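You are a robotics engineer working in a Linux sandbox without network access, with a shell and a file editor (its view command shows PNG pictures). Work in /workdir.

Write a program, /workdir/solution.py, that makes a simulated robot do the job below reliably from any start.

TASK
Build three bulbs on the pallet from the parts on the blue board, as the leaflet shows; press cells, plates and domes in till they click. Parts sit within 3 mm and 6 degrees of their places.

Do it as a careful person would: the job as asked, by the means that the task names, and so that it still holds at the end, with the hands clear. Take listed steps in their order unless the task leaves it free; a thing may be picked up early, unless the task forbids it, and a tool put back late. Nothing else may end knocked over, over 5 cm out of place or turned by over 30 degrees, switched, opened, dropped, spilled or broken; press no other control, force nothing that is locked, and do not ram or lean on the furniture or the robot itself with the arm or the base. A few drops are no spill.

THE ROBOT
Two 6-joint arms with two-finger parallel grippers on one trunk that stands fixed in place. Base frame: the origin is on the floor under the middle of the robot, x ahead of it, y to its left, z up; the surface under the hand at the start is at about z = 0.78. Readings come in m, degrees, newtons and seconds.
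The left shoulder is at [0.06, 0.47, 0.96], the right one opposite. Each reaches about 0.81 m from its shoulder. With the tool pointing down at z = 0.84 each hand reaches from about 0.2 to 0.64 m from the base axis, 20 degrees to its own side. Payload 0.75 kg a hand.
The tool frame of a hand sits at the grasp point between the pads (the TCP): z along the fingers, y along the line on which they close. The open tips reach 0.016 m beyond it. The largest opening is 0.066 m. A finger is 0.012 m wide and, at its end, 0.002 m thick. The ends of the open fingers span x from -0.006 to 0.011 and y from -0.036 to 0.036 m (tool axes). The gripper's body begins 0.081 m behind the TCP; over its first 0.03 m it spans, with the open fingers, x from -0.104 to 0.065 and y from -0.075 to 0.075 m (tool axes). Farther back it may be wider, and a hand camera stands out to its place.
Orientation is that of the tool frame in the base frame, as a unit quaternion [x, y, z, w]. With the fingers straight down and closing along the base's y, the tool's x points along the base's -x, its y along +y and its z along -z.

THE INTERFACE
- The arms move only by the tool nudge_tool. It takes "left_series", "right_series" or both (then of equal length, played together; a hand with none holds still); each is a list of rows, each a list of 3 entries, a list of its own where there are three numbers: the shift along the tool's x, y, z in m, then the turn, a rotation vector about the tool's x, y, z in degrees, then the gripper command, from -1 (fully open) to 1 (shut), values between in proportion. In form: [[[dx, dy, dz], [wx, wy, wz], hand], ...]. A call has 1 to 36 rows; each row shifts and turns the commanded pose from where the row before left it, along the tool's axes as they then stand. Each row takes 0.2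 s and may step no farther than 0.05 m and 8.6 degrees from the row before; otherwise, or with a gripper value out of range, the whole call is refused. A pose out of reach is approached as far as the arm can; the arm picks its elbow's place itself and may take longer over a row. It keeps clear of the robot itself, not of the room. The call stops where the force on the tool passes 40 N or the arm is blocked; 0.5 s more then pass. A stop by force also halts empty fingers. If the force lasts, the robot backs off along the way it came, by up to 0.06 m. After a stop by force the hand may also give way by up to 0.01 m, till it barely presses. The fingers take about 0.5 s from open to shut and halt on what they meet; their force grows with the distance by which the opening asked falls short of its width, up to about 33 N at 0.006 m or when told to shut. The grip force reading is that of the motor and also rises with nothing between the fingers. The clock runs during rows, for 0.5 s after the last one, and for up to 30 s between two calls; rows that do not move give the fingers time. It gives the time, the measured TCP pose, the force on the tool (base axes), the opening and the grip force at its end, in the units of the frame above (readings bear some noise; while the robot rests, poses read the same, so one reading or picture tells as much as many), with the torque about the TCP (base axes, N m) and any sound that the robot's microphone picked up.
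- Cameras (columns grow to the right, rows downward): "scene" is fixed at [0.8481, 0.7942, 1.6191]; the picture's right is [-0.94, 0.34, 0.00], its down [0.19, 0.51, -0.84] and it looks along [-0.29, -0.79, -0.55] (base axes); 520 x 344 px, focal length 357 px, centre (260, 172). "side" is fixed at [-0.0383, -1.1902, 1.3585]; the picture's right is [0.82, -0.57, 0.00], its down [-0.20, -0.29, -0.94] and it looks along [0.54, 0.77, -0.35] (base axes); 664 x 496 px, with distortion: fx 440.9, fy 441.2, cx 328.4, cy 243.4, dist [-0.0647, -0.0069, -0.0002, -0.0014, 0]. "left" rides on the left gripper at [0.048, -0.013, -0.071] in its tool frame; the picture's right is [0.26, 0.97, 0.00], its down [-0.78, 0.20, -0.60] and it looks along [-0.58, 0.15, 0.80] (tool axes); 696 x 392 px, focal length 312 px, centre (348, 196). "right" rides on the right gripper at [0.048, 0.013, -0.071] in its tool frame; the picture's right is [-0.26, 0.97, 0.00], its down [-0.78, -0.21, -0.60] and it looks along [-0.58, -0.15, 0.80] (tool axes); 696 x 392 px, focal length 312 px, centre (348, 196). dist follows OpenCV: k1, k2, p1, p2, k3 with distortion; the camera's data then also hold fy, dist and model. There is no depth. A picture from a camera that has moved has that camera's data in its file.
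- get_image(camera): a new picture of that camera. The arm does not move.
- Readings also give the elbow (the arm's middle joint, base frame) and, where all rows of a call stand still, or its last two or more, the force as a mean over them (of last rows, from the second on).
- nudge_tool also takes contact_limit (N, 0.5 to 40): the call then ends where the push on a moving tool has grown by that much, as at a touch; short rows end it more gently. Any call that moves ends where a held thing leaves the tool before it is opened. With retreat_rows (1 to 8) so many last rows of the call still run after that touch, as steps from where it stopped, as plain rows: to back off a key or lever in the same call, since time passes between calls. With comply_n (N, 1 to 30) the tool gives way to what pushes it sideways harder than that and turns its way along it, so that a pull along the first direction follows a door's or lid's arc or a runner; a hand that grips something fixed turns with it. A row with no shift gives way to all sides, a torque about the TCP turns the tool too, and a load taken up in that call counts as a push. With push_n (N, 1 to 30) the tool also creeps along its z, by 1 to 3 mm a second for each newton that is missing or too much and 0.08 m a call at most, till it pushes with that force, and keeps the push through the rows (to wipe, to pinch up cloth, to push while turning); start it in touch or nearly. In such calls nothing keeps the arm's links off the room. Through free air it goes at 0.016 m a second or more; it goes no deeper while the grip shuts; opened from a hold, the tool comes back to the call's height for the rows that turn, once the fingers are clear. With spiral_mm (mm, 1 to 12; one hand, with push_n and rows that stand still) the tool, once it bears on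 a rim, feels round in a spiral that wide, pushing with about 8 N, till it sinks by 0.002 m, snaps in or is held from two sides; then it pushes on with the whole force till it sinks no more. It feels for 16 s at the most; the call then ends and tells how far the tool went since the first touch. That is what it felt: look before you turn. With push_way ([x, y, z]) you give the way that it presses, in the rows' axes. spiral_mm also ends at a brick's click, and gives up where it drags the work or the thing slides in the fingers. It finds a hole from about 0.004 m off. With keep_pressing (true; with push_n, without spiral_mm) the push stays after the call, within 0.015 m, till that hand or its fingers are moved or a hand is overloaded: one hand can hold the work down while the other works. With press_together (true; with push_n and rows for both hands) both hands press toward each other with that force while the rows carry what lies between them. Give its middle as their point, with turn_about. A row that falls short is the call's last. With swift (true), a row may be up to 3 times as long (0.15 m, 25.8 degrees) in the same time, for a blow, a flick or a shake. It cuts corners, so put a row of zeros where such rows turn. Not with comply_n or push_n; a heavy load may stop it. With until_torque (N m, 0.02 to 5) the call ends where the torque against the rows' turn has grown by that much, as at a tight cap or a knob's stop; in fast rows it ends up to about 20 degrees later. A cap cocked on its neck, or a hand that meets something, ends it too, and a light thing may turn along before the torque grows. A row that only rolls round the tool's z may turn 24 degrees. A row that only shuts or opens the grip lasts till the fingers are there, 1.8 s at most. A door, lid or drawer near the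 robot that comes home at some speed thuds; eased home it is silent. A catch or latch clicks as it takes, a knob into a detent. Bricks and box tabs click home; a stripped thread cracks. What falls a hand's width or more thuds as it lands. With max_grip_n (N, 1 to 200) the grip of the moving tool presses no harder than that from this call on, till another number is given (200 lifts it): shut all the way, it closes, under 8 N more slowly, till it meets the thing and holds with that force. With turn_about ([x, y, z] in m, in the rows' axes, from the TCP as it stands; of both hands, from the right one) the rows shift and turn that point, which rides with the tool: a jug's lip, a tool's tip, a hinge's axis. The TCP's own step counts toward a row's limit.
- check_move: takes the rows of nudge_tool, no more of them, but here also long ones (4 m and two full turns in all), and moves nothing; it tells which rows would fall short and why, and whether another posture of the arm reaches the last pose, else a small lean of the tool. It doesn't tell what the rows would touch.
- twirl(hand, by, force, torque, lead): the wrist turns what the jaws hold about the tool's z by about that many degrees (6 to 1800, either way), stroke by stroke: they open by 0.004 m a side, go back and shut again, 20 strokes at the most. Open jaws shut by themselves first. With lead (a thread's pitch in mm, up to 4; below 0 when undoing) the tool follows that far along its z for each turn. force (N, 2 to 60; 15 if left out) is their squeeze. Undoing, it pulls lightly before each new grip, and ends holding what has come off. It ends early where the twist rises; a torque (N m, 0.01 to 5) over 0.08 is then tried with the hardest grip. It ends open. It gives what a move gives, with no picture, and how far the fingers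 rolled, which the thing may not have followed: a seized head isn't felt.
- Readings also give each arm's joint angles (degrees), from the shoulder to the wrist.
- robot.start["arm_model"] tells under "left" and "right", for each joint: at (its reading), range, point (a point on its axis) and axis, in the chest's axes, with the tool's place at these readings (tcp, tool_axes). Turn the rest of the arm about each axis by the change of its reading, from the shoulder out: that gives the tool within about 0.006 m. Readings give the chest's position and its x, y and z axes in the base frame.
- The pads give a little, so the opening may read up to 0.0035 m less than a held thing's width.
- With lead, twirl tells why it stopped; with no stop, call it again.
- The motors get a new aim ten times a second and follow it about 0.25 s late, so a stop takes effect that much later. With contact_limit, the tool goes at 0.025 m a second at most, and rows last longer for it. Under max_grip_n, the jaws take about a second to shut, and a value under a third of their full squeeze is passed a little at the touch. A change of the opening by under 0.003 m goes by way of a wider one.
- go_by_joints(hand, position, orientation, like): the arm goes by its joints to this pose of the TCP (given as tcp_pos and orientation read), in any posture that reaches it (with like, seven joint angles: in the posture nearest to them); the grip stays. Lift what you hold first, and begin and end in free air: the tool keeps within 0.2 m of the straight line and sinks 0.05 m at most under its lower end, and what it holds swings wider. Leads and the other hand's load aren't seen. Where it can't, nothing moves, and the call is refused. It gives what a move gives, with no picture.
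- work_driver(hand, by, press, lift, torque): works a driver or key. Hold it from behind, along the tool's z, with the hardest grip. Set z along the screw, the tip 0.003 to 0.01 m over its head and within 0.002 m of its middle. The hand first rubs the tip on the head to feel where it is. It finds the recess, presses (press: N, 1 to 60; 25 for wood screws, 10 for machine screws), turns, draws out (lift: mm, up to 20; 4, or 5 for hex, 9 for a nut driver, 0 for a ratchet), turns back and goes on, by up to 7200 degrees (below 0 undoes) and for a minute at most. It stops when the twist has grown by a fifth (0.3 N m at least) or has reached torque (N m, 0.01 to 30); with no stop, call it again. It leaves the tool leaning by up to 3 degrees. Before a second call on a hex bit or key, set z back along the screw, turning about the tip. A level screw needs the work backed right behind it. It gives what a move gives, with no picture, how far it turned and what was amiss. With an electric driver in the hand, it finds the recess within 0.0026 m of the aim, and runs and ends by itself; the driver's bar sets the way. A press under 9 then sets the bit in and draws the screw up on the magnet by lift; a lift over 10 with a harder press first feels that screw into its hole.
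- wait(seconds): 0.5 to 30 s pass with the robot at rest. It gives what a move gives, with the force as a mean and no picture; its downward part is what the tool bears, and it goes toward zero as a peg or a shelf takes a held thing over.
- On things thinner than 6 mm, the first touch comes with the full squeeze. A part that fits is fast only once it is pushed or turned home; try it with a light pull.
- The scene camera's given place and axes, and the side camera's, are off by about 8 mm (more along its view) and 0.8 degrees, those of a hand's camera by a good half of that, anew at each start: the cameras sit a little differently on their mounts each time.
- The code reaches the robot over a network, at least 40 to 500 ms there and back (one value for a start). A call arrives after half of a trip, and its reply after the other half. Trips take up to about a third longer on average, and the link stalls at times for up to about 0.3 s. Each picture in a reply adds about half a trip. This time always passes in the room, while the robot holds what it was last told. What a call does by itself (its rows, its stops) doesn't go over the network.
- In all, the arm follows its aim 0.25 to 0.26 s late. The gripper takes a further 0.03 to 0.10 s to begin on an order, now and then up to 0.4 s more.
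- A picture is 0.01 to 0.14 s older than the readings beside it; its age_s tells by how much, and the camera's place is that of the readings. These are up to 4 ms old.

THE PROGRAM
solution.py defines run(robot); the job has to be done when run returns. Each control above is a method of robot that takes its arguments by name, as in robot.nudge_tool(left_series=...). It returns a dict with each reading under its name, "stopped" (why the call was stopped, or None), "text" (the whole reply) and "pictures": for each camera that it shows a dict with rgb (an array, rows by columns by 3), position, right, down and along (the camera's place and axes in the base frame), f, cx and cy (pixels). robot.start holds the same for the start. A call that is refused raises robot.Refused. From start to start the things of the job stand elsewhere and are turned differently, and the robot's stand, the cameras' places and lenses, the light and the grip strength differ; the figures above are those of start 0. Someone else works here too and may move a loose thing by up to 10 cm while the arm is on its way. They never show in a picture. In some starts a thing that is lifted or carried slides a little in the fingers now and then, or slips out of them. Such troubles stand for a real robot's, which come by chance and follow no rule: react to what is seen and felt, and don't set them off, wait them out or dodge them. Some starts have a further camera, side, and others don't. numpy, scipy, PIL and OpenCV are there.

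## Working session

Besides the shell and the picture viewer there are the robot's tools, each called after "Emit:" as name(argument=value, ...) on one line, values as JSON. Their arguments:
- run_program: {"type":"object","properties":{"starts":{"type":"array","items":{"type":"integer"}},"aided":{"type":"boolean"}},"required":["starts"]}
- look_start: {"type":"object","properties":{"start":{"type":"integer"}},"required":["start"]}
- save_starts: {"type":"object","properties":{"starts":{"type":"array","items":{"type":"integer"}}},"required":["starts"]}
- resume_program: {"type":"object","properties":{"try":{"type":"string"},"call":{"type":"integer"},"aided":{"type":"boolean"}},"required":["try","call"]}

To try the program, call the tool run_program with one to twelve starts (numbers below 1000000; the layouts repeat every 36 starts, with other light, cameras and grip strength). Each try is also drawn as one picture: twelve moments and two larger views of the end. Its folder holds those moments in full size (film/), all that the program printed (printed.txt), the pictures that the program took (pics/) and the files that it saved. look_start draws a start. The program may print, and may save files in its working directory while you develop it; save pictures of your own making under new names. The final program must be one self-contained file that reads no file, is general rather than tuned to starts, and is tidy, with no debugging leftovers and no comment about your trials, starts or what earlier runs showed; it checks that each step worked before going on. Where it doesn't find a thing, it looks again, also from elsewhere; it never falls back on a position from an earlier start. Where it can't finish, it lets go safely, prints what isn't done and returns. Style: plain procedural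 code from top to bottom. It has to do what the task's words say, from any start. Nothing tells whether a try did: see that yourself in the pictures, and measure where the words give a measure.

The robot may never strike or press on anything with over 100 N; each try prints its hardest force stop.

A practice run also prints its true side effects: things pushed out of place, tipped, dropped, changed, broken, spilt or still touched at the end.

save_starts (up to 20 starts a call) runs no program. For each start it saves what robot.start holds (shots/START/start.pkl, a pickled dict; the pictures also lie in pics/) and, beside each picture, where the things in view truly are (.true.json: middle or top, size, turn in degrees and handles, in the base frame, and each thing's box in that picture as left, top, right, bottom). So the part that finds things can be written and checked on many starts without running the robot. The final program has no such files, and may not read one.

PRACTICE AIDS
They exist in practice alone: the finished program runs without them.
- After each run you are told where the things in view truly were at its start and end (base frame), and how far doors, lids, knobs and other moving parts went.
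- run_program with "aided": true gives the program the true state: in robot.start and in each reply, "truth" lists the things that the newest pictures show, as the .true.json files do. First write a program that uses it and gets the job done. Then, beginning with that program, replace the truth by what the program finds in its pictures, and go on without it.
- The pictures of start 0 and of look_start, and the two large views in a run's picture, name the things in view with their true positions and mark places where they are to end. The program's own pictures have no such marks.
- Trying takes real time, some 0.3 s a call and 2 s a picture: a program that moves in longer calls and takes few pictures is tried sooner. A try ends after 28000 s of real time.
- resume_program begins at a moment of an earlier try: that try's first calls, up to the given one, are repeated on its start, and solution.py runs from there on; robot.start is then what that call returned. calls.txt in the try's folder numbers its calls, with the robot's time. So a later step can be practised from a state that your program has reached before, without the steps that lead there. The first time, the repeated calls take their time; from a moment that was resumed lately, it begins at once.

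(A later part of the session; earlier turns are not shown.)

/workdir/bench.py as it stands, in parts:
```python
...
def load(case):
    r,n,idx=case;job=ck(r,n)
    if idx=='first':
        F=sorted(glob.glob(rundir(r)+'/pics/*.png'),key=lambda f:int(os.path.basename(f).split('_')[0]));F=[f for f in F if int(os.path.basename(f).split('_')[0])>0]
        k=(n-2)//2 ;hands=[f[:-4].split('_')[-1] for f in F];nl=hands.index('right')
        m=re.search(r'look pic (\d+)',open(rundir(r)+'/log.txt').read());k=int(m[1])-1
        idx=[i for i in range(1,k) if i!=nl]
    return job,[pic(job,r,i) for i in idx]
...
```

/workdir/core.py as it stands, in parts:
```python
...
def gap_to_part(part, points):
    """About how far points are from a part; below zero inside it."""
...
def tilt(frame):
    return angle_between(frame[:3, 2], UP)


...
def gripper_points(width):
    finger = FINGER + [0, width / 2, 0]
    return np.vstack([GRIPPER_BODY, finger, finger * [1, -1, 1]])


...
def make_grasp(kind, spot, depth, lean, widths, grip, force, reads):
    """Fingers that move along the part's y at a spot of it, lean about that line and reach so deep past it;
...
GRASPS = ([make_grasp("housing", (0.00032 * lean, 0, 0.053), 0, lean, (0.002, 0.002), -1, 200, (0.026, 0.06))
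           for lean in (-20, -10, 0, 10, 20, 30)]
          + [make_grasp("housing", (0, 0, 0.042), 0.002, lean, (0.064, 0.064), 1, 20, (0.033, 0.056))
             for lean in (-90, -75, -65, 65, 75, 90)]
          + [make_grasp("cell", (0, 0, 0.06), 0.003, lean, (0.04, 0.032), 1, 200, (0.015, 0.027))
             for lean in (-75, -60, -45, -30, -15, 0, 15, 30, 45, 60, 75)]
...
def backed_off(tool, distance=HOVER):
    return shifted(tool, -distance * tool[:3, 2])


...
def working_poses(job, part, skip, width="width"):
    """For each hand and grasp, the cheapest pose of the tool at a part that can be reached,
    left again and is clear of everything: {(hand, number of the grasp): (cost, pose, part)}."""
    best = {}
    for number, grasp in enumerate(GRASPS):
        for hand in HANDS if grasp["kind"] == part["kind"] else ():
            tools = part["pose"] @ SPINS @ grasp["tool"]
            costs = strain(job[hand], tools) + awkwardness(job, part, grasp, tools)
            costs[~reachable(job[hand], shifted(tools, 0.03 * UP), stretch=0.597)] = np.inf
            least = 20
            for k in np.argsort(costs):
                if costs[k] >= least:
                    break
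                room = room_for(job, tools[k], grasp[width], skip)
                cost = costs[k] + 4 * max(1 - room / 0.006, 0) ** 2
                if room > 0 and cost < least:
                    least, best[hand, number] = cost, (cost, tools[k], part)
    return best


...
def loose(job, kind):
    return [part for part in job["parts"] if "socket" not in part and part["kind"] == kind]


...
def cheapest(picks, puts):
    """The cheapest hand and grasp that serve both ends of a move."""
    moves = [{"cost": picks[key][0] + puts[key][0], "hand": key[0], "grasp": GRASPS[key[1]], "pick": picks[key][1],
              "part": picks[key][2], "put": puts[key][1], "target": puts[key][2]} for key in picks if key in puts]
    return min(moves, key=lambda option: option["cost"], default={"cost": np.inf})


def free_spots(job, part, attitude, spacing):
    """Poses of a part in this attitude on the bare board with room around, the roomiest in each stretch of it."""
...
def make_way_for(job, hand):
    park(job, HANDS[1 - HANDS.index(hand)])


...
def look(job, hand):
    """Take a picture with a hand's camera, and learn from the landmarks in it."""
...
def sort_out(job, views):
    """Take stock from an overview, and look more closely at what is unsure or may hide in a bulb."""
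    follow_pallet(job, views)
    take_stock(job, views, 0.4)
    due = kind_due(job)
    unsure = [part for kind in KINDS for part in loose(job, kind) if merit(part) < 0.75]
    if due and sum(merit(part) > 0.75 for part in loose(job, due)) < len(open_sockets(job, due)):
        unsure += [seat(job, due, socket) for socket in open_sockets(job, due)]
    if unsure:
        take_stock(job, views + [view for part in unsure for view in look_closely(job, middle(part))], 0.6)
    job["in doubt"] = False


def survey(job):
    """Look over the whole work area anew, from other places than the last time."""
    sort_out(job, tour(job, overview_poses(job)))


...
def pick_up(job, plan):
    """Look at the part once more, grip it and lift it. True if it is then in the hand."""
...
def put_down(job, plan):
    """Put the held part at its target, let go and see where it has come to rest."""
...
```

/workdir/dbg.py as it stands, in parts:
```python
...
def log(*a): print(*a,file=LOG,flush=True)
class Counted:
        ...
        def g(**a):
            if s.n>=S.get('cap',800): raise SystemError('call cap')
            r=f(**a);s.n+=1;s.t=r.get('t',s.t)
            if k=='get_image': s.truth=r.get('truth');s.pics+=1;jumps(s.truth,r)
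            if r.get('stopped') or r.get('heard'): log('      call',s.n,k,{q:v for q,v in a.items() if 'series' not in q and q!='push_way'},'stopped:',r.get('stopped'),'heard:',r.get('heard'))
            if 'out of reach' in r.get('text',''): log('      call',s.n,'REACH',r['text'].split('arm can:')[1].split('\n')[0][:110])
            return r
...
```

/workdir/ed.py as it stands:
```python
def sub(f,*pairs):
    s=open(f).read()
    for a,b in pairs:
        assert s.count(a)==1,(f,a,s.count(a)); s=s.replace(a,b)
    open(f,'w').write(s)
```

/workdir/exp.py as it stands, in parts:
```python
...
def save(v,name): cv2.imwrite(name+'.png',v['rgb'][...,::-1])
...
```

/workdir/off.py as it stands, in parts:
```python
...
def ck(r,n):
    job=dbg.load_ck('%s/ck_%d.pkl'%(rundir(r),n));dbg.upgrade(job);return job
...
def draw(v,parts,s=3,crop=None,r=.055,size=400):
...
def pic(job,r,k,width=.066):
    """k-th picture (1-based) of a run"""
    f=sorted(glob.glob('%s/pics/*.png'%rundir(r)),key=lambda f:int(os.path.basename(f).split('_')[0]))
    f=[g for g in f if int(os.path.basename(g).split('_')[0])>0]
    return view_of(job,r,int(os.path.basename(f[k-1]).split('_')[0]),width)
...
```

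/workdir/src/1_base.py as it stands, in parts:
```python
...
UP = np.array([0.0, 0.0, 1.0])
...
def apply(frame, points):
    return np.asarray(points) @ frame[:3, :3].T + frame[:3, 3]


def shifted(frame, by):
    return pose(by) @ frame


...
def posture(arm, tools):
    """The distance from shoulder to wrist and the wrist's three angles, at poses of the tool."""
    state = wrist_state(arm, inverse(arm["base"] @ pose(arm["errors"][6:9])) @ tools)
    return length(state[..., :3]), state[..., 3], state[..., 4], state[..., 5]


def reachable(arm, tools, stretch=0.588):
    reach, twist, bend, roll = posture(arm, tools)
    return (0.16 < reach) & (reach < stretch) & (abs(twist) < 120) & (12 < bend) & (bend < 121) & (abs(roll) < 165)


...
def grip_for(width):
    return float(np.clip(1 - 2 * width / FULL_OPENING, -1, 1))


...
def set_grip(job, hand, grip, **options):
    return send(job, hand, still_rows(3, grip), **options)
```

View /workdir/runs/041_start212/film.png

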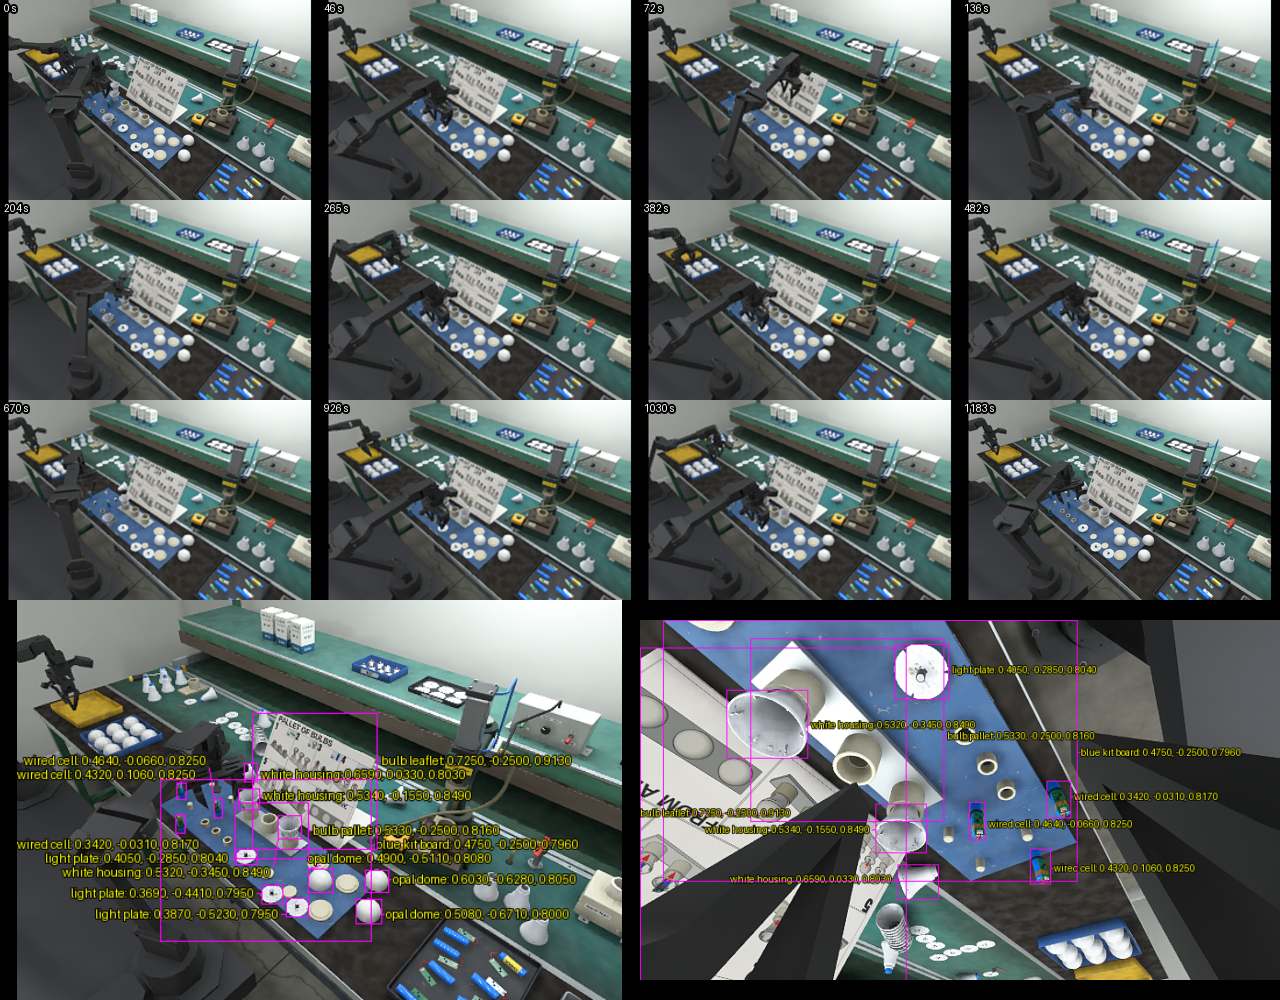

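```bash
cd /workdir; cat > t.py <<'E'
from off import *
r='041_start212'
out=[]
for n,k in ((87,32),(131,53),(219,95)):
    job=ck(r,n)
    v=pic(job,r,k,.064)
    p=[p for p in loose(job,'housing') if p['pose'][0,3]>.1][0]
    out.append(draw(v,[p],1))
im=np.vstack(out);Image.fromarray(im).save('/workdir/v/a.png')
E
python3 t.py; grep -n "" runs/041_start212/calls.txt | sed -n 218,234p | cut -c1-220
```

```text
218:218 580.4 s nudge_tool
219:219 580.9 s get_image
220:220 595.9 s nudge_tool
221:221 603.9 s nudge_tool
222:222 604.4 s get_image
223:223 607.0 s nudge_tool
224:224 609.6 s nudge_tool
225:225 611.5 s nudge_tool
226:226 613.1 s nudge_tool
227:227 614.5 s nudge_tool
228:228 618.1 s nudge_tool
229:229 620.7 s nudge_tool
230:230 623.6 s nudge_tool
231:231 632.6 s nudge_tool
232:232 633.2 s get_image
233:233 636.1 s nudge_tool
234:234 636.6 s get_image
```

View /workdir/v/a.png

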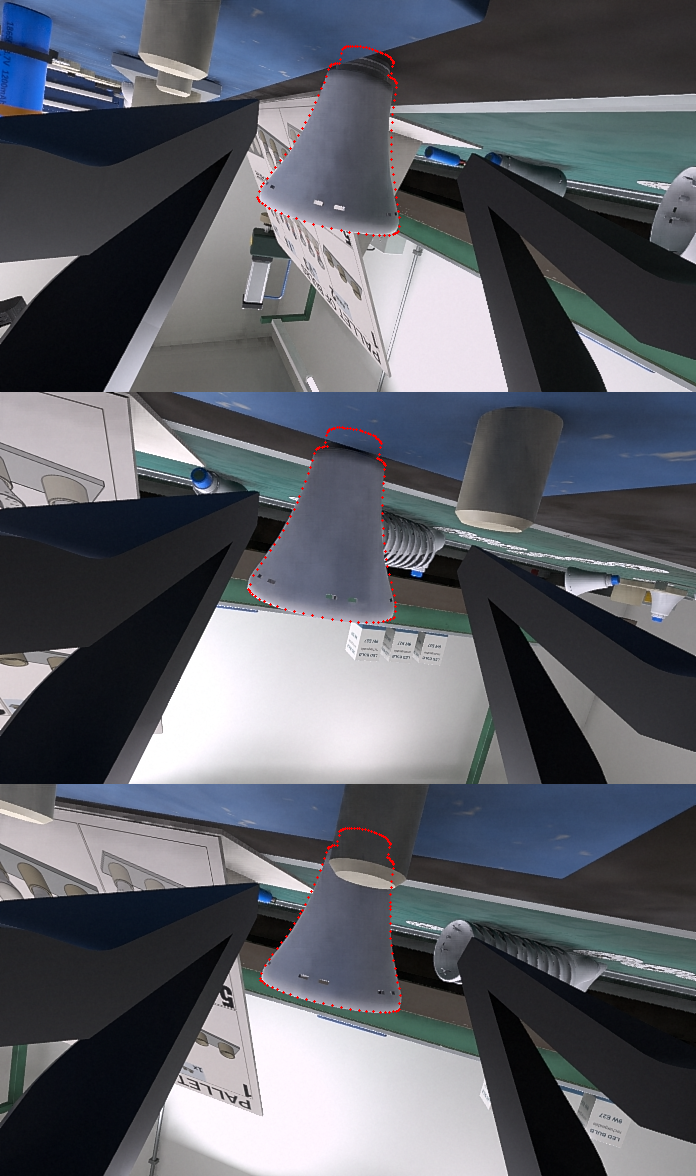

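```bash
cd /workdir; for b in 031 034 035 037 040 041; do echo -n "$b: "; for d in runs/${b}_start*; do s=${d##*start}; echo -n "$s($((s%36))) "; done; echo; done; grep -h "PLAN.*w64" runs/03[1-9]_*/log.txt runs/04*/log.txt -H | cut -c1-210; ls shots | tr '\n' ' '
```

```text
031: 101(29) 103(31) 73(1) 75(3) 78(6) 79(7) 80(8) 84(12) 86(14) 96(24) 98(26) 99(27) 
034: 109(1) 111(3) 112(4) 114(6) 115(7) 116(8) 119(11) 120(12) 122(14) 130(22) 132(24) 134(26) 
035: 145(1) 146(2) 148(4) 149(5) 150(6) 170(26) 171(27) 173(29) 175(31) 177(33) 178(34) 
037: 181(1) 190(10) 193(13) 195(15) 196(16) 197(17) 198(18) 199(19) 200(20) 201(21) 203(23) 
040: 205(25) 208(28) 210(30) 212(32) 213(33) 215(35) 216(0) 222(6) 225(9) 227(11) 230(14) 
041: 205(25) 212(32) 222(6) 230(14) 
runs/031_start73/log.txt:  PLAN right housing w64 lean 65 cost 9.2 from [ 54.8  -4.3 821.4] t17 to 2 wrist [456.0 -71.8  41.5  92.8] [419.2 -80.8  64.1 133.7]
runs/031_start79/log.txt:  PLAN right housing w64 lean 65 cost 11.3 from [ 59.8 -92.3 812.6] t2 to 2 wrist [ 514.6   69.6   77.6 -122.9] [ 478.8   75.8   67.1 -124.4]
runs/031_start84/log.txt:  PLAN left housing w64 lean 65 cost 16.5 from [-67.7 383.0 793.3] t73 to [-100.0  300.0  788.0] wrist [ 302.3  -22.8   43.1 -128.4] [339.5 -75.8  69.0 150.7]
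runs/031_start98/log.txt:  PLAN left housing w64 lean 75 cost 10.7 from [ 91.1 332.4 802.0] t80 to 0 wrist [491.3 -14.8  54.6 -42.2] [ 504.3  100.1   54.2 -127.8]
runs/031_start99/log.txt:  PLAN left housing w64 lean 65 cost 7.7 from [ -8.5 388.4 793.2] t73 to 0 wrist [ 432.5  -16.7   54.2 -133.5] [555.2  80.2  39.7 -99.6]
runs/031_start99/log.txt:  PLAN left housing w64 lean 65 cost 12.1 from [100.9 194.1 788.7] t0 to 0 wrist [ 501.1  105.5   31.7 -123.7] [555.0  80.3  39.7 -99.7]
runs/031_start99/log.txt:  PLAN left housing w64 lean 65 cost 12.1 from [101.1 194.0 788.5] t0 to 0 wrist [ 501.4  105.5   31.6 -123.9] [555.3  80.2  39.7 -99.5]
runs/034_start112/log.txt:  PLAN right housing w64 lean 75 cost 13.8 from [-55.3  82.8 800.5] t73 to 2 wrist [561.0 -25.8  86.7  40.9] [ 329.3 -100.1   69.2  155.6]
runs/034_start120/log.txt:  PLAN left housing w64 lean 65 cost 11.3 from [-68.0 383.3 793.4] t73 to [-20.0  80.0 788.0] wrist [ 302.1  -22.9   42.8 -128.7] [ 504.4   84.1   54.8 -120.4]
runs/034_start130/log.txt:  PLAN left housing w64 lean 65 cost 5.9 from [ 74.1 393.9 793.2] t73 to 1 wrist [397.7 -10.8  48.2 -88.7] [ 503.0   88.0   46.5 -116.5]
runs/034_start134/log.txt:  PLAN left housing w64 lean 75 cost 10.9 from [ 90.8 332.5 802.9] t81 to 0 wrist [522.6  -6.1  68.1 -52.7] [ 503.0  100.2   54.3 -128.1]
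runs/035_start145/log.txt:  PLAN left housing w64 lean 65 h42 cost 9.2 from [182.1 281.0 791.2] t66 to 2 t0 wrist [524.0   8.3  69.3 152.2] [557.1  81.1  34.8 -97.8]
runs/035_start146/log.txt:  PLAN left housing w64 lean 65 h42 cost 5.7 from [ 62.2 387.2 793.2] t73 to 0 t0 wrist [ 405.8   -9.9   45.6 -108.3] [ 524.5   81.4   52.4 -112.0]
runs/035_start148/log.txt:  PLAN left housing w64 lean 65 h42 cost 11.7 from [ 81.7 389.5 793.5] t73 to [ 20.0 180.0 788.0] t0 wrist [ 412.3   -9.7   43.8 -100.7] [537.9 -64.8  83.2 121.9]
runs/035_start148/log.txt:  PLAN right housing w64 lean 65 h42 cost 9.5 from [  2.7 226.5 801.3] t73 to 2 t0 wrist [550.2  -2.2  57.7 132.8] [412.5 -68.4  75.5 138.0]
runs/035_start148/log.txt:  PLAN left housing w64 lean 90 h42 cost 19.4 from [ 17.9 209.4 801.4] t73 to [-70.0 360.0 799.8] t73 wrist [514.8  19.8  51.6 -26.8] [341.5  23.4  33.7 -67.3]
runs/035_start148/log.txt:  PLAN left housing w64 lean 65 h42 cost 11.2 from [-68.2 362.3 800.9] t74 to [ 20.0 180.0 788.0] t0 wrist [409.3  -6.5  57.2 -33.8] [537.5 -64.8  83.1 122.0]
runs/035_start148/log.txt:  PLAN right housing w64 lean 75 h42 cost 10.4 from [-55.4  82.9 801.3] t73 to 1 t0 wrist [544.6 -18.7  78.0  35.8] [394.3 -94.9  68.8 145.6]
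runs/035_start149/log.txt:  PLAN left housing w64 lean 65 h42 cost 7.2 from [125.0 377.8 792.8] t73 to 1 t0 wrist [517.3  -8.8  68.0 -41.6] [ 563.4   74.6   55.6 -101.8]
runs/035_start149/log.txt:  PLAN left housing w64 lean 65 h42 cost 13.6 from [ -3.1 382.4 793.1] t73 to [-90.0 240.0 788.0] t0 wrist [ 321.3  -11.5   38.3 -115.3] [421.9 -58.6  82.6 144.2]
runs/035_start149/log.txt:  PLAN left housing w64 lean 90 h42 cost 20.6 from [192.5 420.9 793.3] t73 to [ -0.0 312.0 799.8] t73 wrist [519.0  16.2  55.2 -58.7] [389.7 -11.6  32.2  30.6]
runs/035_start149/log.txt:  PLAN left housing w64 lean 65 h42 cost 13.0 from [  1.8 312.6 799.9] t73 to [-90.0 240.0 788.0] t0 wrist [479.2   1.3  67.2  14.9] [422.1 -58.6  82.6 144.1]
runs/035_start170/log.txt:  PLAN left housing w64 lean 65 h42 cost 5.6 from [ 90.7 332.3 802.4] t80 to 0 t0 wrist [514.2 -20.4  65.9 -37.9] [ 521.9   81.4   53.0 -112.8]
runs/035_start171/log.txt:  PLAN left housing w64 lean 65 h42 cost 7.1 from [ -8.4 388.4 792.8] t73 to 0 t0 wrist [ 413.0   -8.5   45.3 -137.9] [ 543.9   85.6   33.7 -102.7]
runs/035_start175/log.txt:  PLAN left housing w64 lean 65 h42 cost 10.7 from [-50.7 386.3 792.8] t73 to [-20.0  84.0 788.0] t0 wrist [ 351.0  -11.3   41.2 -108.3] [ 529.0   80.5   56.0 -114.7]
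runs/035_start178/log.txt:  PLAN left housing w64 lean 65 h42 cost 16.5 from [145.0 375.6 792.0] t72 to [-20.0 -72.0 788.0] t0 wrist [513.4 -31.5  64.9   5.7] [ 543.7   81.1   50.8 -109.8]
runs/037_start181/log.txt:  PLAN left housing w64 lean 65 h42 cost 18.7 from [ 11.3 156.0 800.9] t73 to [ -10.0 -144.0  788.0] t0 wrist [ 423.9   -7.0   45.7 -156.7] [584.8  73.4  43.2 -91.7]
runs/037_start181/log.txt:  PLAN left housing w64 lean 65 h42 cost 12.9 from [ 19.3 170.7 801.2] t73 to [-20.0 -84.0 788.0] t0 wrist [ 424.7   -6.8   46.5 -142.1] [ 524.2   90.9   40.6 -114.7]
runs/037_start181/log.txt:  PLAN right housing w64 lean 65 h42 cost 10.6 from [-93.1 -77.2 801.1] t74 to [  -0.0 -288.0  788.0] t0 wrist [448.0   9.4  59.2  48.6] [ 463.9   37.3  100.5 -151.8]
runs/041_start212/log.txt:  PLAN left housing w64 lean 65 h42 cost 17.2 from [135.3 300.6 780.6] t1 to [-90.0 324.0 788.0] t0 wrist [536.2 -90.2  38.5 112.5] [ 448.6   77.2   67.3 -133.1]
runs/041_start212/log.txt:  PLAN left housing w64 lean 65 h42 cost 19.8 from [135.4 300.3 780.5] t1 to [-90.0 324.0 788.0] t0 wrist [ 576.7   75.1   55.9 -102.2] [ 449.7   77.3   67.2 -133.0]
runs/041_start212/log.txt:  PLAN left housing w64 lean 65 h42 cost 19.9 from [135.4 300.3 780.4] t1 to [-90.0 324.0 788.0] t0 wrist [537.7 -90.7  38.8 112.9] [ 449.8   77.3   67.2 -133.0]
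runs/041_start212/log.txt:  PLAN left housing w64 lean 65 h42 cost 19.9 from [135.4 300.4 780.5] t1 to [-90.0 324.0 788.0] t0 wrist [ 510.2  117.4   24.6 -130.1] [ 450.1   77.3   67.2 -133.0]
0 1 10 11 12 13 14 15 16 17 18 19 2 20 21 22 23 24 25 26 27 28 29 3 30 31 32 33 34 35 36 37 4 5 6 7 8 9 
```

```bash
cd /workdir; cp -r src v/src_ctx8; cat > solution.py <<'E'
import sys; sys.path.insert(0,'/workdir')
import dbg,core
from core import *
def experiment(job):
    base=[g for g in core.GRASPS if g['kind']!='housing']
    for lean,h,k in ((35,.053,.32),(40,.053,.32),(45,.053,.32),(40,.050,.28),(45,.049,.26),(50,.049,.26),(40,.053,.32)):
        core.GRASPS[:]=base+[make_grasp("housing", (0.001*k * lean, 0, h), 0, lean, (0.002, 0.002), -1, 200, (0.02, 0.06))]
        parts=[p for p in loose(job,'housing') if tilt(p['pose'])<20]
        if not parts: break
        part=max(parts,key=lambda p:p['pose'][0,3])
        picks=working_poses(job,part,[part])
        best={}
        for spot in free_spots(job,part,np.eye(4),.055):
            for key,(cost,tool,_) in working_poses(job,spot,[part]).items():
                cost+=3*max(1-spot['room']/.015,0)
                if cost<best.get(key,(99,))[0]: best[key]=(cost,tool,spot)
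        plan=cheapest(picks,best)
        dbg.log('EXP',lean,h,k,plan['cost'])
        if plan['cost']==np.inf: continue
        make_way_for(job,plan['hand'])
        if core.pick_up(job,plan): core.put_down(job,plan)
        if job['in doubt']: core.survey(job)
    return []
def run(robot):
    core.build=experiment
    dbg.run(robot,resume=('041_start212',87))
E
```

```text
(no output)
```

Emit:
resume_program(try="041_start212", call=87, aided=true)

```text
start 212: the program ran to its end; ended at 1148 s after 351 calls; force stops 0; side effects: none; picture: runs/042_start212/film.png
truly, at the start (base frame, m): white housing middle [0.537, -0.04, 0.824], turned -90.0 degrees; white housing middle [0.61, 0.051, 0.816], turned -72.0 degrees; white housing middle [0.368, -0.2, 0.824], turned 16.0 degrees; wired cell middle [0.342, -0.031, 0.817], turned -103.0 degrees; light plate middle [0.405, -0.285, 0.804], turned -90.0 degrees; opal dome middle [0.49, -0.511, 0.808], turned -53.0 degrees; wired cell middle [0.432, 0.106, 0.825], turned -147.0 degrees; light plate middle [0.369, -0.441, 0.795], turned -103.0 degrees; opal dome middle [0.508, -0.671, 0.8], turned -114.0 degrees; wired cell middle [0.464, -0.066, 0.825], turned -129.0 degrees; light plate middle [0.387, -0.523, 0.795], turned 177.0 degrees; opal dome middle [0.603, -0.628, 0.805], turned -93.0 degrees; blue kit board middle [0.475, -0.25, 0.796], turned -90.0 degrees; bulb pallet middle [0.533, -0.25, 0.816], turned -90.0 degrees; bulb leaflet middle [0.725, -0.25, 0.913], turned -90.0 degrees
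truly, at the end (base frame, m): white housing middle [0.534, -0.155, 0.849], turned -103.0 degrees; white housing middle [0.475, -0.048, 0.81], turned 145.0 degrees; white housing middle [0.387, -0.222, 0.814], turned 27.0 degrees; wired cell middle [0.342, -0.031, 0.817], turned -103.0 degrees; light plate middle [0.405, -0.285, 0.804], turned -90.0 degrees; opal dome middle [0.49, -0.511, 0.808], turned -53.0 degrees; wired cell middle [0.432, 0.106, 0.825], turned -147.0 degrees; light plate middle [0.369, -0.441, 0.795], turned -103.0 degrees; opal dome middle [0.508, -0.671, 0.8], turned -114.0 degrees; wired cell middle [0.538, -0.073, 0.8], turned -144.0 degrees; light plate middle [0.387, -0.523, 0.795], turned 177.0 degrees; opal dome middle [0.603, -0.628, 0.805], turned -93.0 degrees; blue kit board middle [0.475, -0.25, 0.796], turned -90.0 degrees; bulb pallet middle [0.533, -0.25, 0.816], turned -90.0 degrees
truly, parts that move: green press button slides from 0 (shut) to 5 (open) mm: -0 at the start, -0 to -0 on the way, -0 at the end; driver board turns from 0 (shut) to 170 (open) degrees: -0 at the start, -0 to -0 on the way, -0 at the end; driver board turns from 0 (shut) to 170 (open) degrees: -0 at the start, -0 to -0 on the way, -0 at the end; driver board turns from 0 (shut) to 170 (open) degrees: -0 at the start, -0 to -0 on the way, -0 at the end; press ram slides from 0 (shut) to 105 (open) mm: 0 at the start, 0 to 0 on the way, 0 at the end; battery lead turns from 0 (shut) to 110 (open) degrees: -0 at the start, -0 to -0 on the way, -0 at the end; battery lead turns from 0 (shut) to 110 (open) degrees: -0 at the start, -0 to -0 on the way, -0 at the end; battery lead turns from 0 (shut) to 110 (open) degrees: 0 at the start, 0 to 0 on the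 way, 0 at the end
All three bulbs are built.
END h1 c0 p0 d0 calls 438 t 1148 cpu 105 MB 441
```

```bash
cd /workdir; X="look pic|trace|bear |onseat|pallet|arrive" W=200 ./lg 042_start212 | head -90
```

```text
EXP 35 0.053 0.32 5.519657148401728
  PLAN left housing w2 lean 35 h53 cost 5.5 from [135.3 300.6 780.6] t1 to [-60.0 228.0 788.0] t0 wrist [579.0  -2.1  42.6   4.1] [509.0  28.9  35.8 -49.1]
      NEW white housing [135.0 301.0 816.0] tilt 0 yaw -72.0
      NEW white housing [-107.0   50.0  824.0] tilt 0 yaw 16.0
      NEW wired cell [-133.0  219.0  817.0] tilt 0 yaw -103.0
      NEW light plate [-70.0 -35.0 804.0] tilt 0 yaw -90.0
      NEW opal dome [  15.0 -261.0  808.0] tilt 0 yaw -53.0
      NEW wired cell [-43.0 356.0 825.0] tilt 0 yaw -147.0
      NEW light plate [-106.0 -191.0  795.0] tilt 0 yaw -103.0
      NEW opal dome [  33.0 -421.0  800.0] tilt 0 yaw -114.0
      NEW wired cell [-11.0 184.0 825.0] tilt 0 yaw -129.0
      NEW light plate [ -88.0 -273.0  795.0] tilt 0 yaw 177.0
      NEW opal dome [ 128.0 -378.0  805.0] tilt 9 yaw -93.0
    refit housing True merit 0.90 moved [ 0.2 -0.6  0.1 -0.5 -0.1 -0.0] foot [135.5 300.0 780.7] err [ 0.1 -0.7  0.6] tilt 0.8/0 foot 780
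    settle True 8 calls miss [0.6 0.5 0.3 1.1 0.9 0.1] z 833.5
    grip 36.7
    hold pic 2 merit 0.14 seen 109 open 38.8 moved [0.0 0.0 0.0 0.0 0.0 0.0] err [ 2.5 -1.2 43.2] tilt 1.6/0 foot 780
  picked True
      NEW blue kit board [  0.0   0.0 796.0] tilt 0 yaw -90.0
      NEW bulb leaflet [250.0   0.0 913.0] tilt 0 yaw -90.0
    hold pic 3 merit 0.18 seen 121 open 38.8 moved [0.0 0.0 0.0 0.0 0.0 0.0] err [-125.0  133.4   -0.1] tilt 0.7/0 foot 813
    grip 65.8
  SURVEY from pic 4
stock h [-107   50] t0 m1.03 | h [136 300] t1 m1.02 | c [-132  220] t0 m1.03 | c [-10 185] t0 m0.98 | c [-42 357] t1 m0.97 | p [ -88 -273] t0 m1.01 | p [-106 -191] t1 m1.00 | p [-70 -35] t0 m0.86 | d 
EXP 40 0.053 0.32 4.905713045982001
  PLAN left housing w2 lean 40 h53 cost 4.9 from [136.7 299.5 780.5] t1 to [ 10.0 264.0 788.0] t0 wrist [566.8  -3.4  32.5   5.4] [516.9  38.2  34.8 -59.6]
    refit housing True merit 1.00 moved [0.1 0.1 0.0 0.1 0.0 0.0] foot [136.8 299.6 780.5] err [ 0.3 -0.3  0.5] tilt 0.8/0 foot 780
    settle True 10 calls miss [ 1.0 -0.3 -0.8  1.0  1.2  0.1] z 834.5
    grip 44.4
      NEW white housing [140.0 293.0 816.0] tilt 0 yaw -78.0
    hold pic 25 merit 0.10 seen 102 open 46.5 moved [0.0 0.0 0.0 0.0 0.0 0.0] err [ 2.4  1.7 49.6] tilt 2.1/0 foot 780
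  picked True
    hold pic 26 merit 0.19 seen 104 open 46.5 moved [0.0 0.0 0.0 0.0 0.0 0.0] err [-133.4  -29.2   32.0] tilt 0.5/0 foot 780
    grip 66.1
  SURVEY from pic 27
stock h [-107   50] t0 m0.99 | h [140 293] t1 m0.95 | c [-132  220] t0 m1.02 | c [-10 185] t0 m0.99 | c [-42 357] t0 m0.97 | p [ -88 -273] t1 m0.97 | p [-106 -191] t0 m0.96 | p [-70 -35] t0 m0.82 | d 
EXP 45 0.053 0.32 5.847283715881117
  PLAN left housing w2 lean 45 h53 cost 5.8 from [140.2 292.6 780.6] t1 to [-60.0 228.0 788.0] t0 wrist [564.6 -22.8  28.6  31.3] [501.7 -54.3  37.8  82.8]
    refit housing True merit 0.97 moved [ 0.1  0.3  0.0  0.1 -0.0  0.0] foot [140.3 292.9 780.6] err [-0.1  0.0  0.6] tilt 0.7/0 foot 780
    settle True 4 calls miss [ 1.5 -0.1 -0.1  0.7  1.1 -0.8] z 833.8
    grip 53.2
    hold pic 48 merit 0.22 seen 62 open 53.6 moved [0.0 0.0 0.0 0.0 0.0 0.0] err [ 2.4  2.7 17.5] tilt 2.9/1 foot 820
  picked True
    hold pic 49 merit 0.12 seen 67 open 53.9 moved [0.0 0.0 0.0 0.0 0.0 0.0] err [ 2.8 -0.7 18.1] tilt 0.7/3 foot 789
    grip 55.6
    settle False 2 calls miss [  0.4   5.7 -14.5   1.5   1.4  -1.0] z 807.5
  PUT housing aim [0.0 0.0] True foot [-0.4 -5.7 19.5] open 56.7
      NEW white housing [-64.0 231.0 824.0] tilt 0 yaw -135.0
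    refit housing True merit 0.94 moved [-3.7  2.8 -0.1 -0.1 -0.0 -0.0] foot [-63.7 230.8 787.9] err [ 0.3 -0.1 -0.2] tilt 0.1/0 foot 788
EXP 40 0.05 0.28 2.419831905747365
  PLAN left housing w2 lean 40 h50 cost 2.4 from [-63.7 230.8 787.9] t0 to [ 10.0 264.0 788.0] t0 wrist [504.5  44.5  38.3 -72.9] [515.8  38.8  34.4 -60.3]
    refit housing True merit 0.97 moved [ 0.3  0.6  0.2  0.3 -0.4  0.0] foot [-63.4 231.4 788.0] err [ 0.3  0.3 -0.0] tilt 0.4/0 foot 788
    settle True 4 calls miss [ 0.4  0.5 -0.8  0.1 -0.3  0.1] z 838.9
    grip 32.5
    hold pic 52 merit 0.05 seen 88 open 33.3 moved [0.0 0.0 0.0 0.0 0.0 0.0] err [-0.9  0.5 45.1] tilt 1.6/0 foot 788
  picked True
      NEW white housing [-57.0 226.0 824.0] tilt 0 yaw -131.0
    hold pic 53 merit 0.25 seen 88 open 33.3 moved [0.0 0.0 0.0 0.0 0.0 0.0] err [68.3 41.3 20.7] tilt 0.1/0 foot 788
    grip 66.1
  SURVEY from pic 54
stock h [-57 226] t0 m1.03 | h [-107   50] t0 m1.01 | c [-42 357] t1 m1.01 | c [-133  220] t0 m0.96 | c [-10 185] t0 m0.75 | p [-106 -191] t0 m0.99 | p [ -88 -273] t1 m0.98 | p [-70 -35] t0 m0.80 | d 
EXP 45 0.049 0.26 3.3782403139524444
  PLAN left housing w2 lean 45 h49 cost 3.4 from [-56.6 226.2 788.2] t0 to [ 10.0 264.0 788.0] t0 wrist [503.0 -54.3  37.5  83.3] [518.7  52.2  40.3 -81.1]
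    refit housing True merit 0.97 moved [-0.2 -1.1 -0.1  0.4  0.7  0.0] foot [-56.8 225.1 788.1] err [ 0.4 -0.2  0.0] tilt 0.6/1 foot 788
    settle True 10 calls miss [ 0.1 -0.7 -0.8  0.7  1.0 -0.8] z 837.8
    grip 66.1
  picked False
  SURVEY from pic 75
      NEW white housing [  0.0 202.0 810.0] tilt 73 yaw 145.0
      NEW wired cell [ 63.0 176.0 800.0] tilt 90 yaw -144.0
stock h [-107   50] t0 m1.02 | h [  0 202] t73 m0.88 | c [-132  220] t1 m1.00 | c [-42 357] t0 m0.94 | p [-106 -191] t0 m0.98 | p [ -88 -273] t1 m0.98 | p [-70 -35] t0 m0.78 | d [ 128 -377] t9 m1.07 |
EXP 50 0.049 0.26 4.692480081536035
  PLAN right housing w2 lean 50 h49 cost 4.7 from [-106.6   49.8  788.2] t0 to [-20.0  84.0 788.0] t0 wrist [ 436.4   48.0   75.9 -133.6] [489.8 -53.5  71.7 119.8]
    refit housing True merit 1.04 moved [-0.3  0.2  0.2  0.2  0.2  0.0] foot [-106.9   50.0  788.4] err [ 0.1 -0.0  0.3] tilt 0.0/0 foot 788
    settle True 10 calls miss [-1.4  0.7 -0.4 -0.0  1.3  1.2] z 837.8
    grip 29.0
      NEW white housing [-88.0  28.0 814.0] tilt 64 yaw 27.0
    hold pic 96 merit 0.04 seen 37 open 30.8 moved [0.0 0.0 0.0 0.0 0.0 0.0] err [-11.9  15.3  54.6] tilt 0.2/64 foot 758
  picked True
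    hold pic 97 merit 0.06 seen 37 open 30.8 moved [0.0 0.0 0.0 0.0 0.0 0.0] err [-82.3  -9.3  -6.2] tilt 1.6/0 foot 813
    grip 65.8
  SURVEY from pic 98
stock h [  0 202] t73 m0.90 | h [-88  27] t68 m0.61 | c [-42 357] t0 m0.99 | c [-132  220] t1 m0.97 | p [-106 -191] t1 m0.97 | p [ -88 -273] t1 m0.95 | p [-70 -35] t180 m0.41 | d [  15 -261] t0 m1.09 
  CLOSE [-87.8  27.2 813.1] from pic 118
  CLOSE [-69.9 -35.0 791.5] from pic 121
  CLOSE [ 58.1   0.0 848.9] from pic 124
  CLOSE [ 58.2 -95.0 848.9] from pic 127
stock h [  0 202] t73 m0.92 | c [-42 357] t0 m0.99 | c [-132  220] t1 m0.96 | p [-106 -191] t1 m0.96 | p [ -88 -273] t1 m0.95 | p [-70 -35] t0 m0.82 | d [ 128 -377] t9 m1.09 | d [  33 -421] t0 m1.07 |
```

```bash
cd /workdir; python3 - <<'E'
from ed import sub
sub('src/1_base.py',("def reachable(arm, tools, stretch=0.588):","def reachable(arm, tools, stretch=0.596):"))
sub('src/4_plan.py',("shifted(tools, 0.03 * UP), stretch=0.597)","shifted(tools, 0.03 * UP), stretch=0.6)"))
E
./build.sh; cat > solution.py <<'E'
import sys; sys.path.insert(0,'/workdir')
import dbg,core
from core import *
def relay(job,grasps,part):
    core.GRASPS[:]=grasps
    picks=working_poses(job,part,[part])
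    best={}
    for spot in free_spots(job,part,np.eye(4),.055):
        for key,(cost,tool,_) in working_poses(job,spot,[part]).items():
            cost+=3*max(1-spot['room']/.015,0)
            if cost<best.get(key,(99,))[0]: best[key]=(cost,tool,spot)
    plan=cheapest(picks,best)
    dbg.log('EXP',plan['cost'])
    if plan['cost']==np.inf: return
    make_way_for(job,plan['hand'])
    if core.pick_up(job,plan): core.put_down(job,plan)
    if job['in doubt']: core.survey(job)
def experiment(job):
    G=list(core.GRASPS)
    far=lambda:max([p for p in loose(job,'housing') if tilt(p['pose'])<20],key=lambda p:p['pose'][1,3])
    relay(job,[g for g in G if g['grip']<0],far())
    th=core.take_hold
    def slow(job,hand):
        core.look(job,hand)
        for w in (.052,.046,.040):
            set_grip(job,hand,grip_for(w),max_grip_n=20);core.look(job,hand)
        th(job,hand);core.look(job,hand)
    core.take_hold=slow;core.refit=lambda p,v:True
    relay(job,[g for g in G if g['kind']=='housing' and g['grip']>0],far())
    return []
def run(robot):
    core.build=experiment
    dbg.run(robot,resume=('041_start212',87))
E
python3 tab.py 32 33 | cut -c1-250
```

```text
== 32 ['scene', 'right', 'left', 'side'] [0.3427, 0.0847, 1.0081] [0.3032, -0.1823, 1.0669] [0.0, -0.0, 0.96]
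    pallet 0.533 -0.250 0.816 y-90 t0
   t board 0.475 -0.250 0.796 y-90 t0
   leaflet 
   housing 0.537 -0.040 0.824 y-90 t0 | 0.610 0.051 0.816 y-72 t0 | 0.368 -0.200 0.824 y16 t0
   ed cell 0.342 -0.031 0.817 y-103 t0 | 0.432 0.106 0.825 y-147 t0 | 0.464 -0.066 0.825 y-129 t0
   t plate 0.405 -0.285 0.804 y-90 t0 | 0.369 -0.441 0.795 y-103 t0 | 0.387 -0.523 0.795 y177 t0
   al dome 0.490 -0.511 0.808 y-53 t0 | 0.508 -0.671 0.800 y-114 t0 | 0.603 -0.628 0.805 y-93 t9
```

Emit:
resume_program(try="041_start212", call=87, aided=true)

```text
start 212: the program ran to its end; ended at 290 s after 25 calls; force stops 0; side effects: none; picture: runs/043_start212/film.png
truly, at the start (base frame, m): white housing middle [0.537, -0.04, 0.824], turned -90.0 degrees; white housing middle [0.61, 0.051, 0.816], turned -72.0 degrees; white housing middle [0.368, -0.2, 0.824], turned 16.0 degrees; wired cell middle [0.342, -0.031, 0.817], turned -103.0 degrees; light plate middle [0.405, -0.285, 0.804], turned -90.0 degrees; opal dome middle [0.49, -0.511, 0.808], turned -53.0 degrees; wired cell middle [0.432, 0.106, 0.825], turned -147.0 degrees; light plate middle [0.369, -0.441, 0.795], turned -103.0 degrees; opal dome middle [0.508, -0.671, 0.8], turned -114.0 degrees; wired cell middle [0.464, -0.066, 0.825], turned -129.0 degrees; light plate middle [0.387, -0.523, 0.795], turned 177.0 degrees; opal dome middle [0.603, -0.628, 0.805], turned -93.0 degrees; blue kit board middle [0.475, -0.25, 0.796], turned -90.0 degrees; bulb pallet middle [0.533, -0.25, 0.816], turned -90.0 degrees; bulb leaflet middle [0.725, -0.25, 0.913], turned -90.0 degrees
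truly, at the end (base frame, m): white housing middle [0.534, -0.155, 0.849], turned -103.0 degrees; white housing middle [0.414, -0.023, 0.824], turned -82.0 degrees; white housing middle [0.368, -0.2, 0.824], turned 16.0 degrees; wired cell middle [0.342, -0.031, 0.817], turned -103.0 degrees; light plate middle [0.405, -0.285, 0.804], turned -90.0 degrees; opal dome middle [0.49, -0.511, 0.808], turned -53.0 degrees; light plate middle [0.369, -0.441, 0.795], turned -103.0 degrees; opal dome middle [0.508, -0.671, 0.8], turned -114.0 degrees; wired cell middle [0.464, -0.066, 0.825], turned -129.0 degrees; light plate middle [0.387, -0.523, 0.795], turned 177.0 degrees; opal dome middle [0.603, -0.628, 0.805], turned -93.0 degrees; blue kit board middle [0.475, -0.25, 0.796], turned -90.0 degrees; bulb pallet middle [0.533, -0.25, 0.816], turned -90.0 degrees
truly, parts that move: green press button slides from 0 (shut) to 5 (open) mm: -0 at the start, -0 to -0 on the way, -0 at the end
All three bulbs are built.
END h1 c0 p0 d0 calls 112 t 290 cpu 4 MB 403
```

```bash
cd /workdir; X="look pic|bear |onseat|pallet|NEW" W=220 ./lg 043_start212 | head -60; cat > t.py <<'E'
from off import *
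import sys
job=ck('041_start212',87)
far=[p for p in loose(job,'housing') if p['pose'][0,3]>.1][0]
for lean in (45,50,55,60,65):
  for depth in (.002,.005):
    core.GRASPS[:]=[make_grasp("housing", (0, 0, 0.042), depth, lean, (0.066, 0.066), 1, 20, (0.033, 0.056))]
    for k,(c,t,_) in working_poses(job,far,[far]).items(): print(lean,depth,k,'%.1f'%c,np.array(posture(job[k[0]],t))*[1000,1,1,1],'gap to it %.1f'%(1000*min(gap_to_part(far,apply(backed_off(t,d),gripper_points(.066))).min() for d in (0,.005,.01,.02,.03))))
E
python3 t.py
```

```text
EXP 6.928724990863095
    arrive r [-0.6 -0.7 -2.8 -0.3  1.3 -0.3] bias [ 0.1 -0.6  1.0 -0.3 -1.4  0.2]
  PLAN left housing w2 lean 30 h53 cost 6.9 from [135.3 300.6 780.6] t1 to [-60.0 228.0 788.0] t0 wrist [594.2  -1.4  54.3   3.4] [513.2   4.5  35.6  -8.2]
    arrive l [ 4.0 -4.4 15.2 -1.0 -1.3  0.2] bias [ 0.2 -1.1  0.2 -0.1 -1.8 -0.3]
    refit housing True merit 0.90 moved [ 0.3 -0.6  0.1 -0.5 -0.1 -0.0] foot [135.5 300.0 780.7] err [ 0.1 -0.7  0.6] tilt 0.8/0 foot 780
    trace 30.2,-2.0,-23.0 18.8,-1.4,-26.0 10.2,-1.5,-17.4 4.1,-1.3,-6.3 0.9,0.1,-1.5 -0.4,0.1,0.3
    settle True 5 calls miss [-0.3  0.3  0.3  0.9  1.1 -0.1] z 833.6
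    grip 32.5
    hold pic 2 merit 0.46 seen 125 open 32.5 moved [ 1.0 -0.4 -1.4 -0.2  0.5  0.1] err [-0.7 -0.2  3.8] tilt 1.6/1 foot 824
  picked True
    arrive l [ 8.8 -6.3  3.7 -0.2 -0.5  0.6] bias [ 0.2 -0.7 -0.7  0.7 -1.1 -0.8]
    hold pic 3 merit 0.68 seen 128 open 32.9 moved [ 1.0  0.1  3.1  0.2  0.7 -0.1] err [-0.5 -0.6  0.3] tilt 1.2/2 foot 800
    trace 10.7,3.9,-8.4 2.5,-4.2,-7.7 0.3,0.7,-7.3 -0.7,1.1,-3.2 -0.1,-0.3,-0.8
    settle True 4 calls miss [-0.3 -0.0 -0.8  1.1  0.7  0.1] z 793.8
    trace -0.1,-0.3,-6.8 -0.9,0.1,-1.4 -1.7,0.2,-1.5 -1.6,0.4,-1.6
    settle True 3 calls miss [-0.6  1.5 -1.6  1.3  0.8  0.4] z 788.6
  PUT housing aim [0.0 0.0] True foot [ 0.6 -1.5  0.6] open 33.9
    refit housing True merit 0.88 moved [-1.1 -0.5  0.3 -0.4  0.3 -0.0] foot [-61.1 227.5 788.3] err [0.1 0.8 0.2] tilt 0.5/0 foot 788
EXP inf
    arrive l [-2.6 -0.3 -6.5 -0.4  1.0 -0.3] bias [ 0.3 -0.8  1.0 -0.4 -1.5  0.2]
45 0.002 ('left', 0) 3.0 [552.1 -39.3  31.6  56.0] gap to it 3.1
45 0.005 ('left', 0) 3.1 [553.9 -39.1  31.7  55.6] gap to it 3.1
50 0.002 ('left', 0) 3.2 [548.2  55.5  32.8 -74.9] gap to it 3.8
50 0.005 ('left', 0) 3.3 [550.1  55.2  32.9 -74.4] gap to it 3.8
55 0.002 ('left', 0) 3.7 [539.0  70.1  31.1 -89.4] gap to it 4.6
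55 0.002 ('right', 0) 12.5 [587.5  20.2  20.7 -24.3] gap to it 4.6
55 0.005 ('left', 0) 3.8 [541.1  69.7  31.0 -88.9] gap to it 4.6
55 0.005 ('right', 0) 10.2 [590.0  19.4  21.5 -23.5] gap to it 4.6
60 0.002 ('left', 0) 4.4 [541.5 -78.9  36.8 101.5] gap to it 5.5
60 0.002 ('right', 0) 8.6 [595.4 -55.2  32.2  66.4] gap to it 5.5
60 0.005 ('left', 0) 4.5 [543.5 -78.6  36.7 101.0] gap to it 5.5
65 0.002 ('left', 0) 5.7 [536.2 -90.2  38.5 112.5] gap to it 6.6
65 0.002 ('right', 0) 9.8 [588.8 -71.9  29.2  83.1] gap to it 6.6
65 0.005 ('left', 0) 6.4 [538.3 -89.9  38.4 112.0] gap to it 6.3
65 0.005 ('right', 0) 10.5 [591.2 -70.3  29.4  81.2] gap to it 6.3
```

```bash
cd /workdir; cat sheet.py; ls runs/040_start222/pics | grep png | wc -l;  ls runs/040_start205/pics | grep png | wc -l; python3 - <<'E'
import json,glob,os,numpy as np
from scipy.spatial.transform import Rotation
for r in ('040_start222','040_start205'):
    calls=[l.split() for l in open(f'runs/{r}/calls.txt')]
    pics=[c[0] for c in calls if c[-1]=='get_image']
    fs=sorted(glob.glob(f'runs/{r}/pics/*.json'),key=lambda f:int(os.path.basename(f).split('_')[0]))
    fs=[f for f in fs if int(os.path.basename(f).split('_')[0])>0 and 'true' not in f]
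    o=[]
    for k,(f,c) in enumerate(zip(fs,pics)):
        p=json.load(open(f));P=np.array(p['position'])
        if P[2]<1.02: o.append('%d:c%s%s(%d,%d,%d)'%(k+1,c,os.path.basename(f).split('_')[1][0],*(P*1000)))
    print(r,len(fs),' '.join(o))
E
```

```text
import sys,glob,os,cv2,numpy as np
r=sys.argv[1];nums=[]
for a in sys.argv[2:]:
    lo,_,hi=a.partition('-');nums+=range(int(lo),int(hi or lo)+1)
calls=[l.split() for l in open('/workdir/runs/%s/calls.txt'%r) if 'get_image' in l]
F={int(os.path.basename(f).split('_')[0]):f for f in glob.glob('/workdir/runs/%s/pics/*.png'%r)}
F={k+1:F[n] for k,n in enumerate(sorted(n for n in F if n>0))};print(len(F),len(calls))
W=int(os.environ.get('W',4));w=1392//W;h=w*392//696;ims=[]
for n in nums:
    if n not in F: continue
    im=cv2.resize(cv2.imread(F[n]),(w,h),interpolation=cv2.INTER_AREA)
    cv2.putText(im,'%d c%s %ss %s'%(n,calls[n-1][0],calls[n-1][1],F[n].split('_')[-1][0]),(3,14),0,.45,(0,255,255),1);ims.append(im)
ims+=[0*ims[0]]*(-len(ims)%W)
cv2.imwrite('/workdir/v/'+os.environ.get('O','a')+'.png',np.vstack([np.hstack(ims[i:i+W]) for i in range(0,len(ims),W)]))
215
207
040_start222 211 23:c51l(443,304,915) 24:c60l(461,278,920) 25:c62l(373,-14,959) 29:c84r(395,-11,945) 30:c94r(410,3,949) 31:c96r(367,-261,984) 35:c118r(235,38,927) 36:c126r(244,65,932) 37:c128r(394,-214,972) 41:c148l(354,347,924) 42:c157l(353,318,925) 43:c159l(368,-7,1007) 44:c185l(494,75,897) 45:c193l(511,73,902) 46:c196l(290,200,909) 47:c207l(291,201,944) 48:c209l(289,282,1002) 49:c211l(257,167,991) 50:c214r(227,53,985) 51:c217l(301,222,920) 52:c226l(296,194,923) 53:c228l(245,-67,858) 54:c236l(219,-66,895) 55:c239r(338,-76,972) 56:c246r(352,-80,976) 78:c317r(380,-265,999) 79:c326r(382,-248,994) 108:c483r(239,-352,1008) 109:c485r(240,-335,1010) 110:c487r(199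,-465,1012) 117:c501r(309,45,932) 118:c509r(321,70,931)
040_start205 203 23:c51l(485,221,917) 24:c59l(511,200,926) 25:c61l(373,-6,967) 29:c81l(364,115,945) 30:c91l(386,103,947) 31:c93l(327,73,927) 32:c105l(322,80,968) 33:c108r(331,-38,943) 34:c116r(338,-20,945) 35:c118r(368,-271,984) 39:c140r(279,35,926) 40:c149r(292,59,932) 41:c151r(394,-217,970) 45:c168l(381,295,938) 46:c176l(397,269,936) 47:c178l(375,-11,1013) 48:c202r(265,-56,959) 49:c208r(279,-47,954) 51:c227r(347,-165,984) 52:c233r(353,-173,978) 81:c315r(325,-295,960) 102:c359r(352,-241,991) 129:c415r(357,-243,996) 130:c421r(367,-249,991) 159:c582r(286,-368,937) 160:c589r(286,-366,926) 161:c591r(380,-95,969) 162:c600r(269,-203,939) 163:c608r(282,-204,929) 164:c610r(392,-276,988) 165:c620r(257,-284,938) 166:c627r(258,-284,926) 167:c629r(391,-171,985) 168:c639r(448,-422,911) 169:c645r(462,-417,905) 190:c692r(417,-398,896) 191:c699r(431,-378,897) 192:c701r(402,-150,949) 193:c713r(388,-536,932) 194:c721r(395,-530,927) 195:c723r(390,-163,1006) 196:c734r(268,-465,943) 197:c740r(271,-465,935) 198:c742r(387,-254,998)
```

```bash
cd /workdir; O=a python3 sheet.py 040_start205 45-60 81-82 102-108 129-131; awk '$1>=176 && $1<=275' runs/040_start205/calls.txt | awk '{printf "%s:%s%s ",$1,$2,($4=="get_image"?"P":"")}'
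```

```text
203 203
176:425.9P 177:430.6 178:430.9P 179:433.6 180:435.8 181:437.5 182:438.9 183:440.1 184:441.3 185:442.6 186:444.2 187:445.5 188:446.7 189:448.0 190:449.8 191:451.2 192:453.5 193:456.2 194:461.8 195:466.7 196:468.1 197:469.7 198:471.0 199:472.4 200:474.2 201:479.3 202:479.6P 203:482.3 204:483.9 205:485.3 206:487.0 207:489.2 208:489.5P 209:493.2 210:493.5P 211:496.2 212:498.1 213:499.5 214:500.8 215:502.4 216:503.9 217:506.1 218:508.8 219:511.7 220:513.6 221:515.2 222:516.6 223:518.1 224:519.5 225:521.3 226:528.5 227:528.9P 228:531.6 229:533.4 230:534.9 231:536.5 232:538.8 233:539.2P 234:546.0 235:546.3P 236:549.0 237:550.9 238:552.7 239:554.2 240:555.4 241:556.7 242:557.9 243:559.1 244:560.4 245:561.6 246:562.9 247:564.4 248:565.9 249:568.5 250:568.8P 251:571.6 252:573.4 253:574.8 254:576.1 255:577.5 256:579.0 257:582.1 258:584.4 259:587.0 260:591.8 261:595.2 262:595.5P 263:599.6 264:600.0P 265:602.6 266:602.9P 267:606.4 268:606.8P 269:611.2 270:611.6P 271:616.5 272:616.8P 273:620.9 274:621.2P 275:625.8 
```

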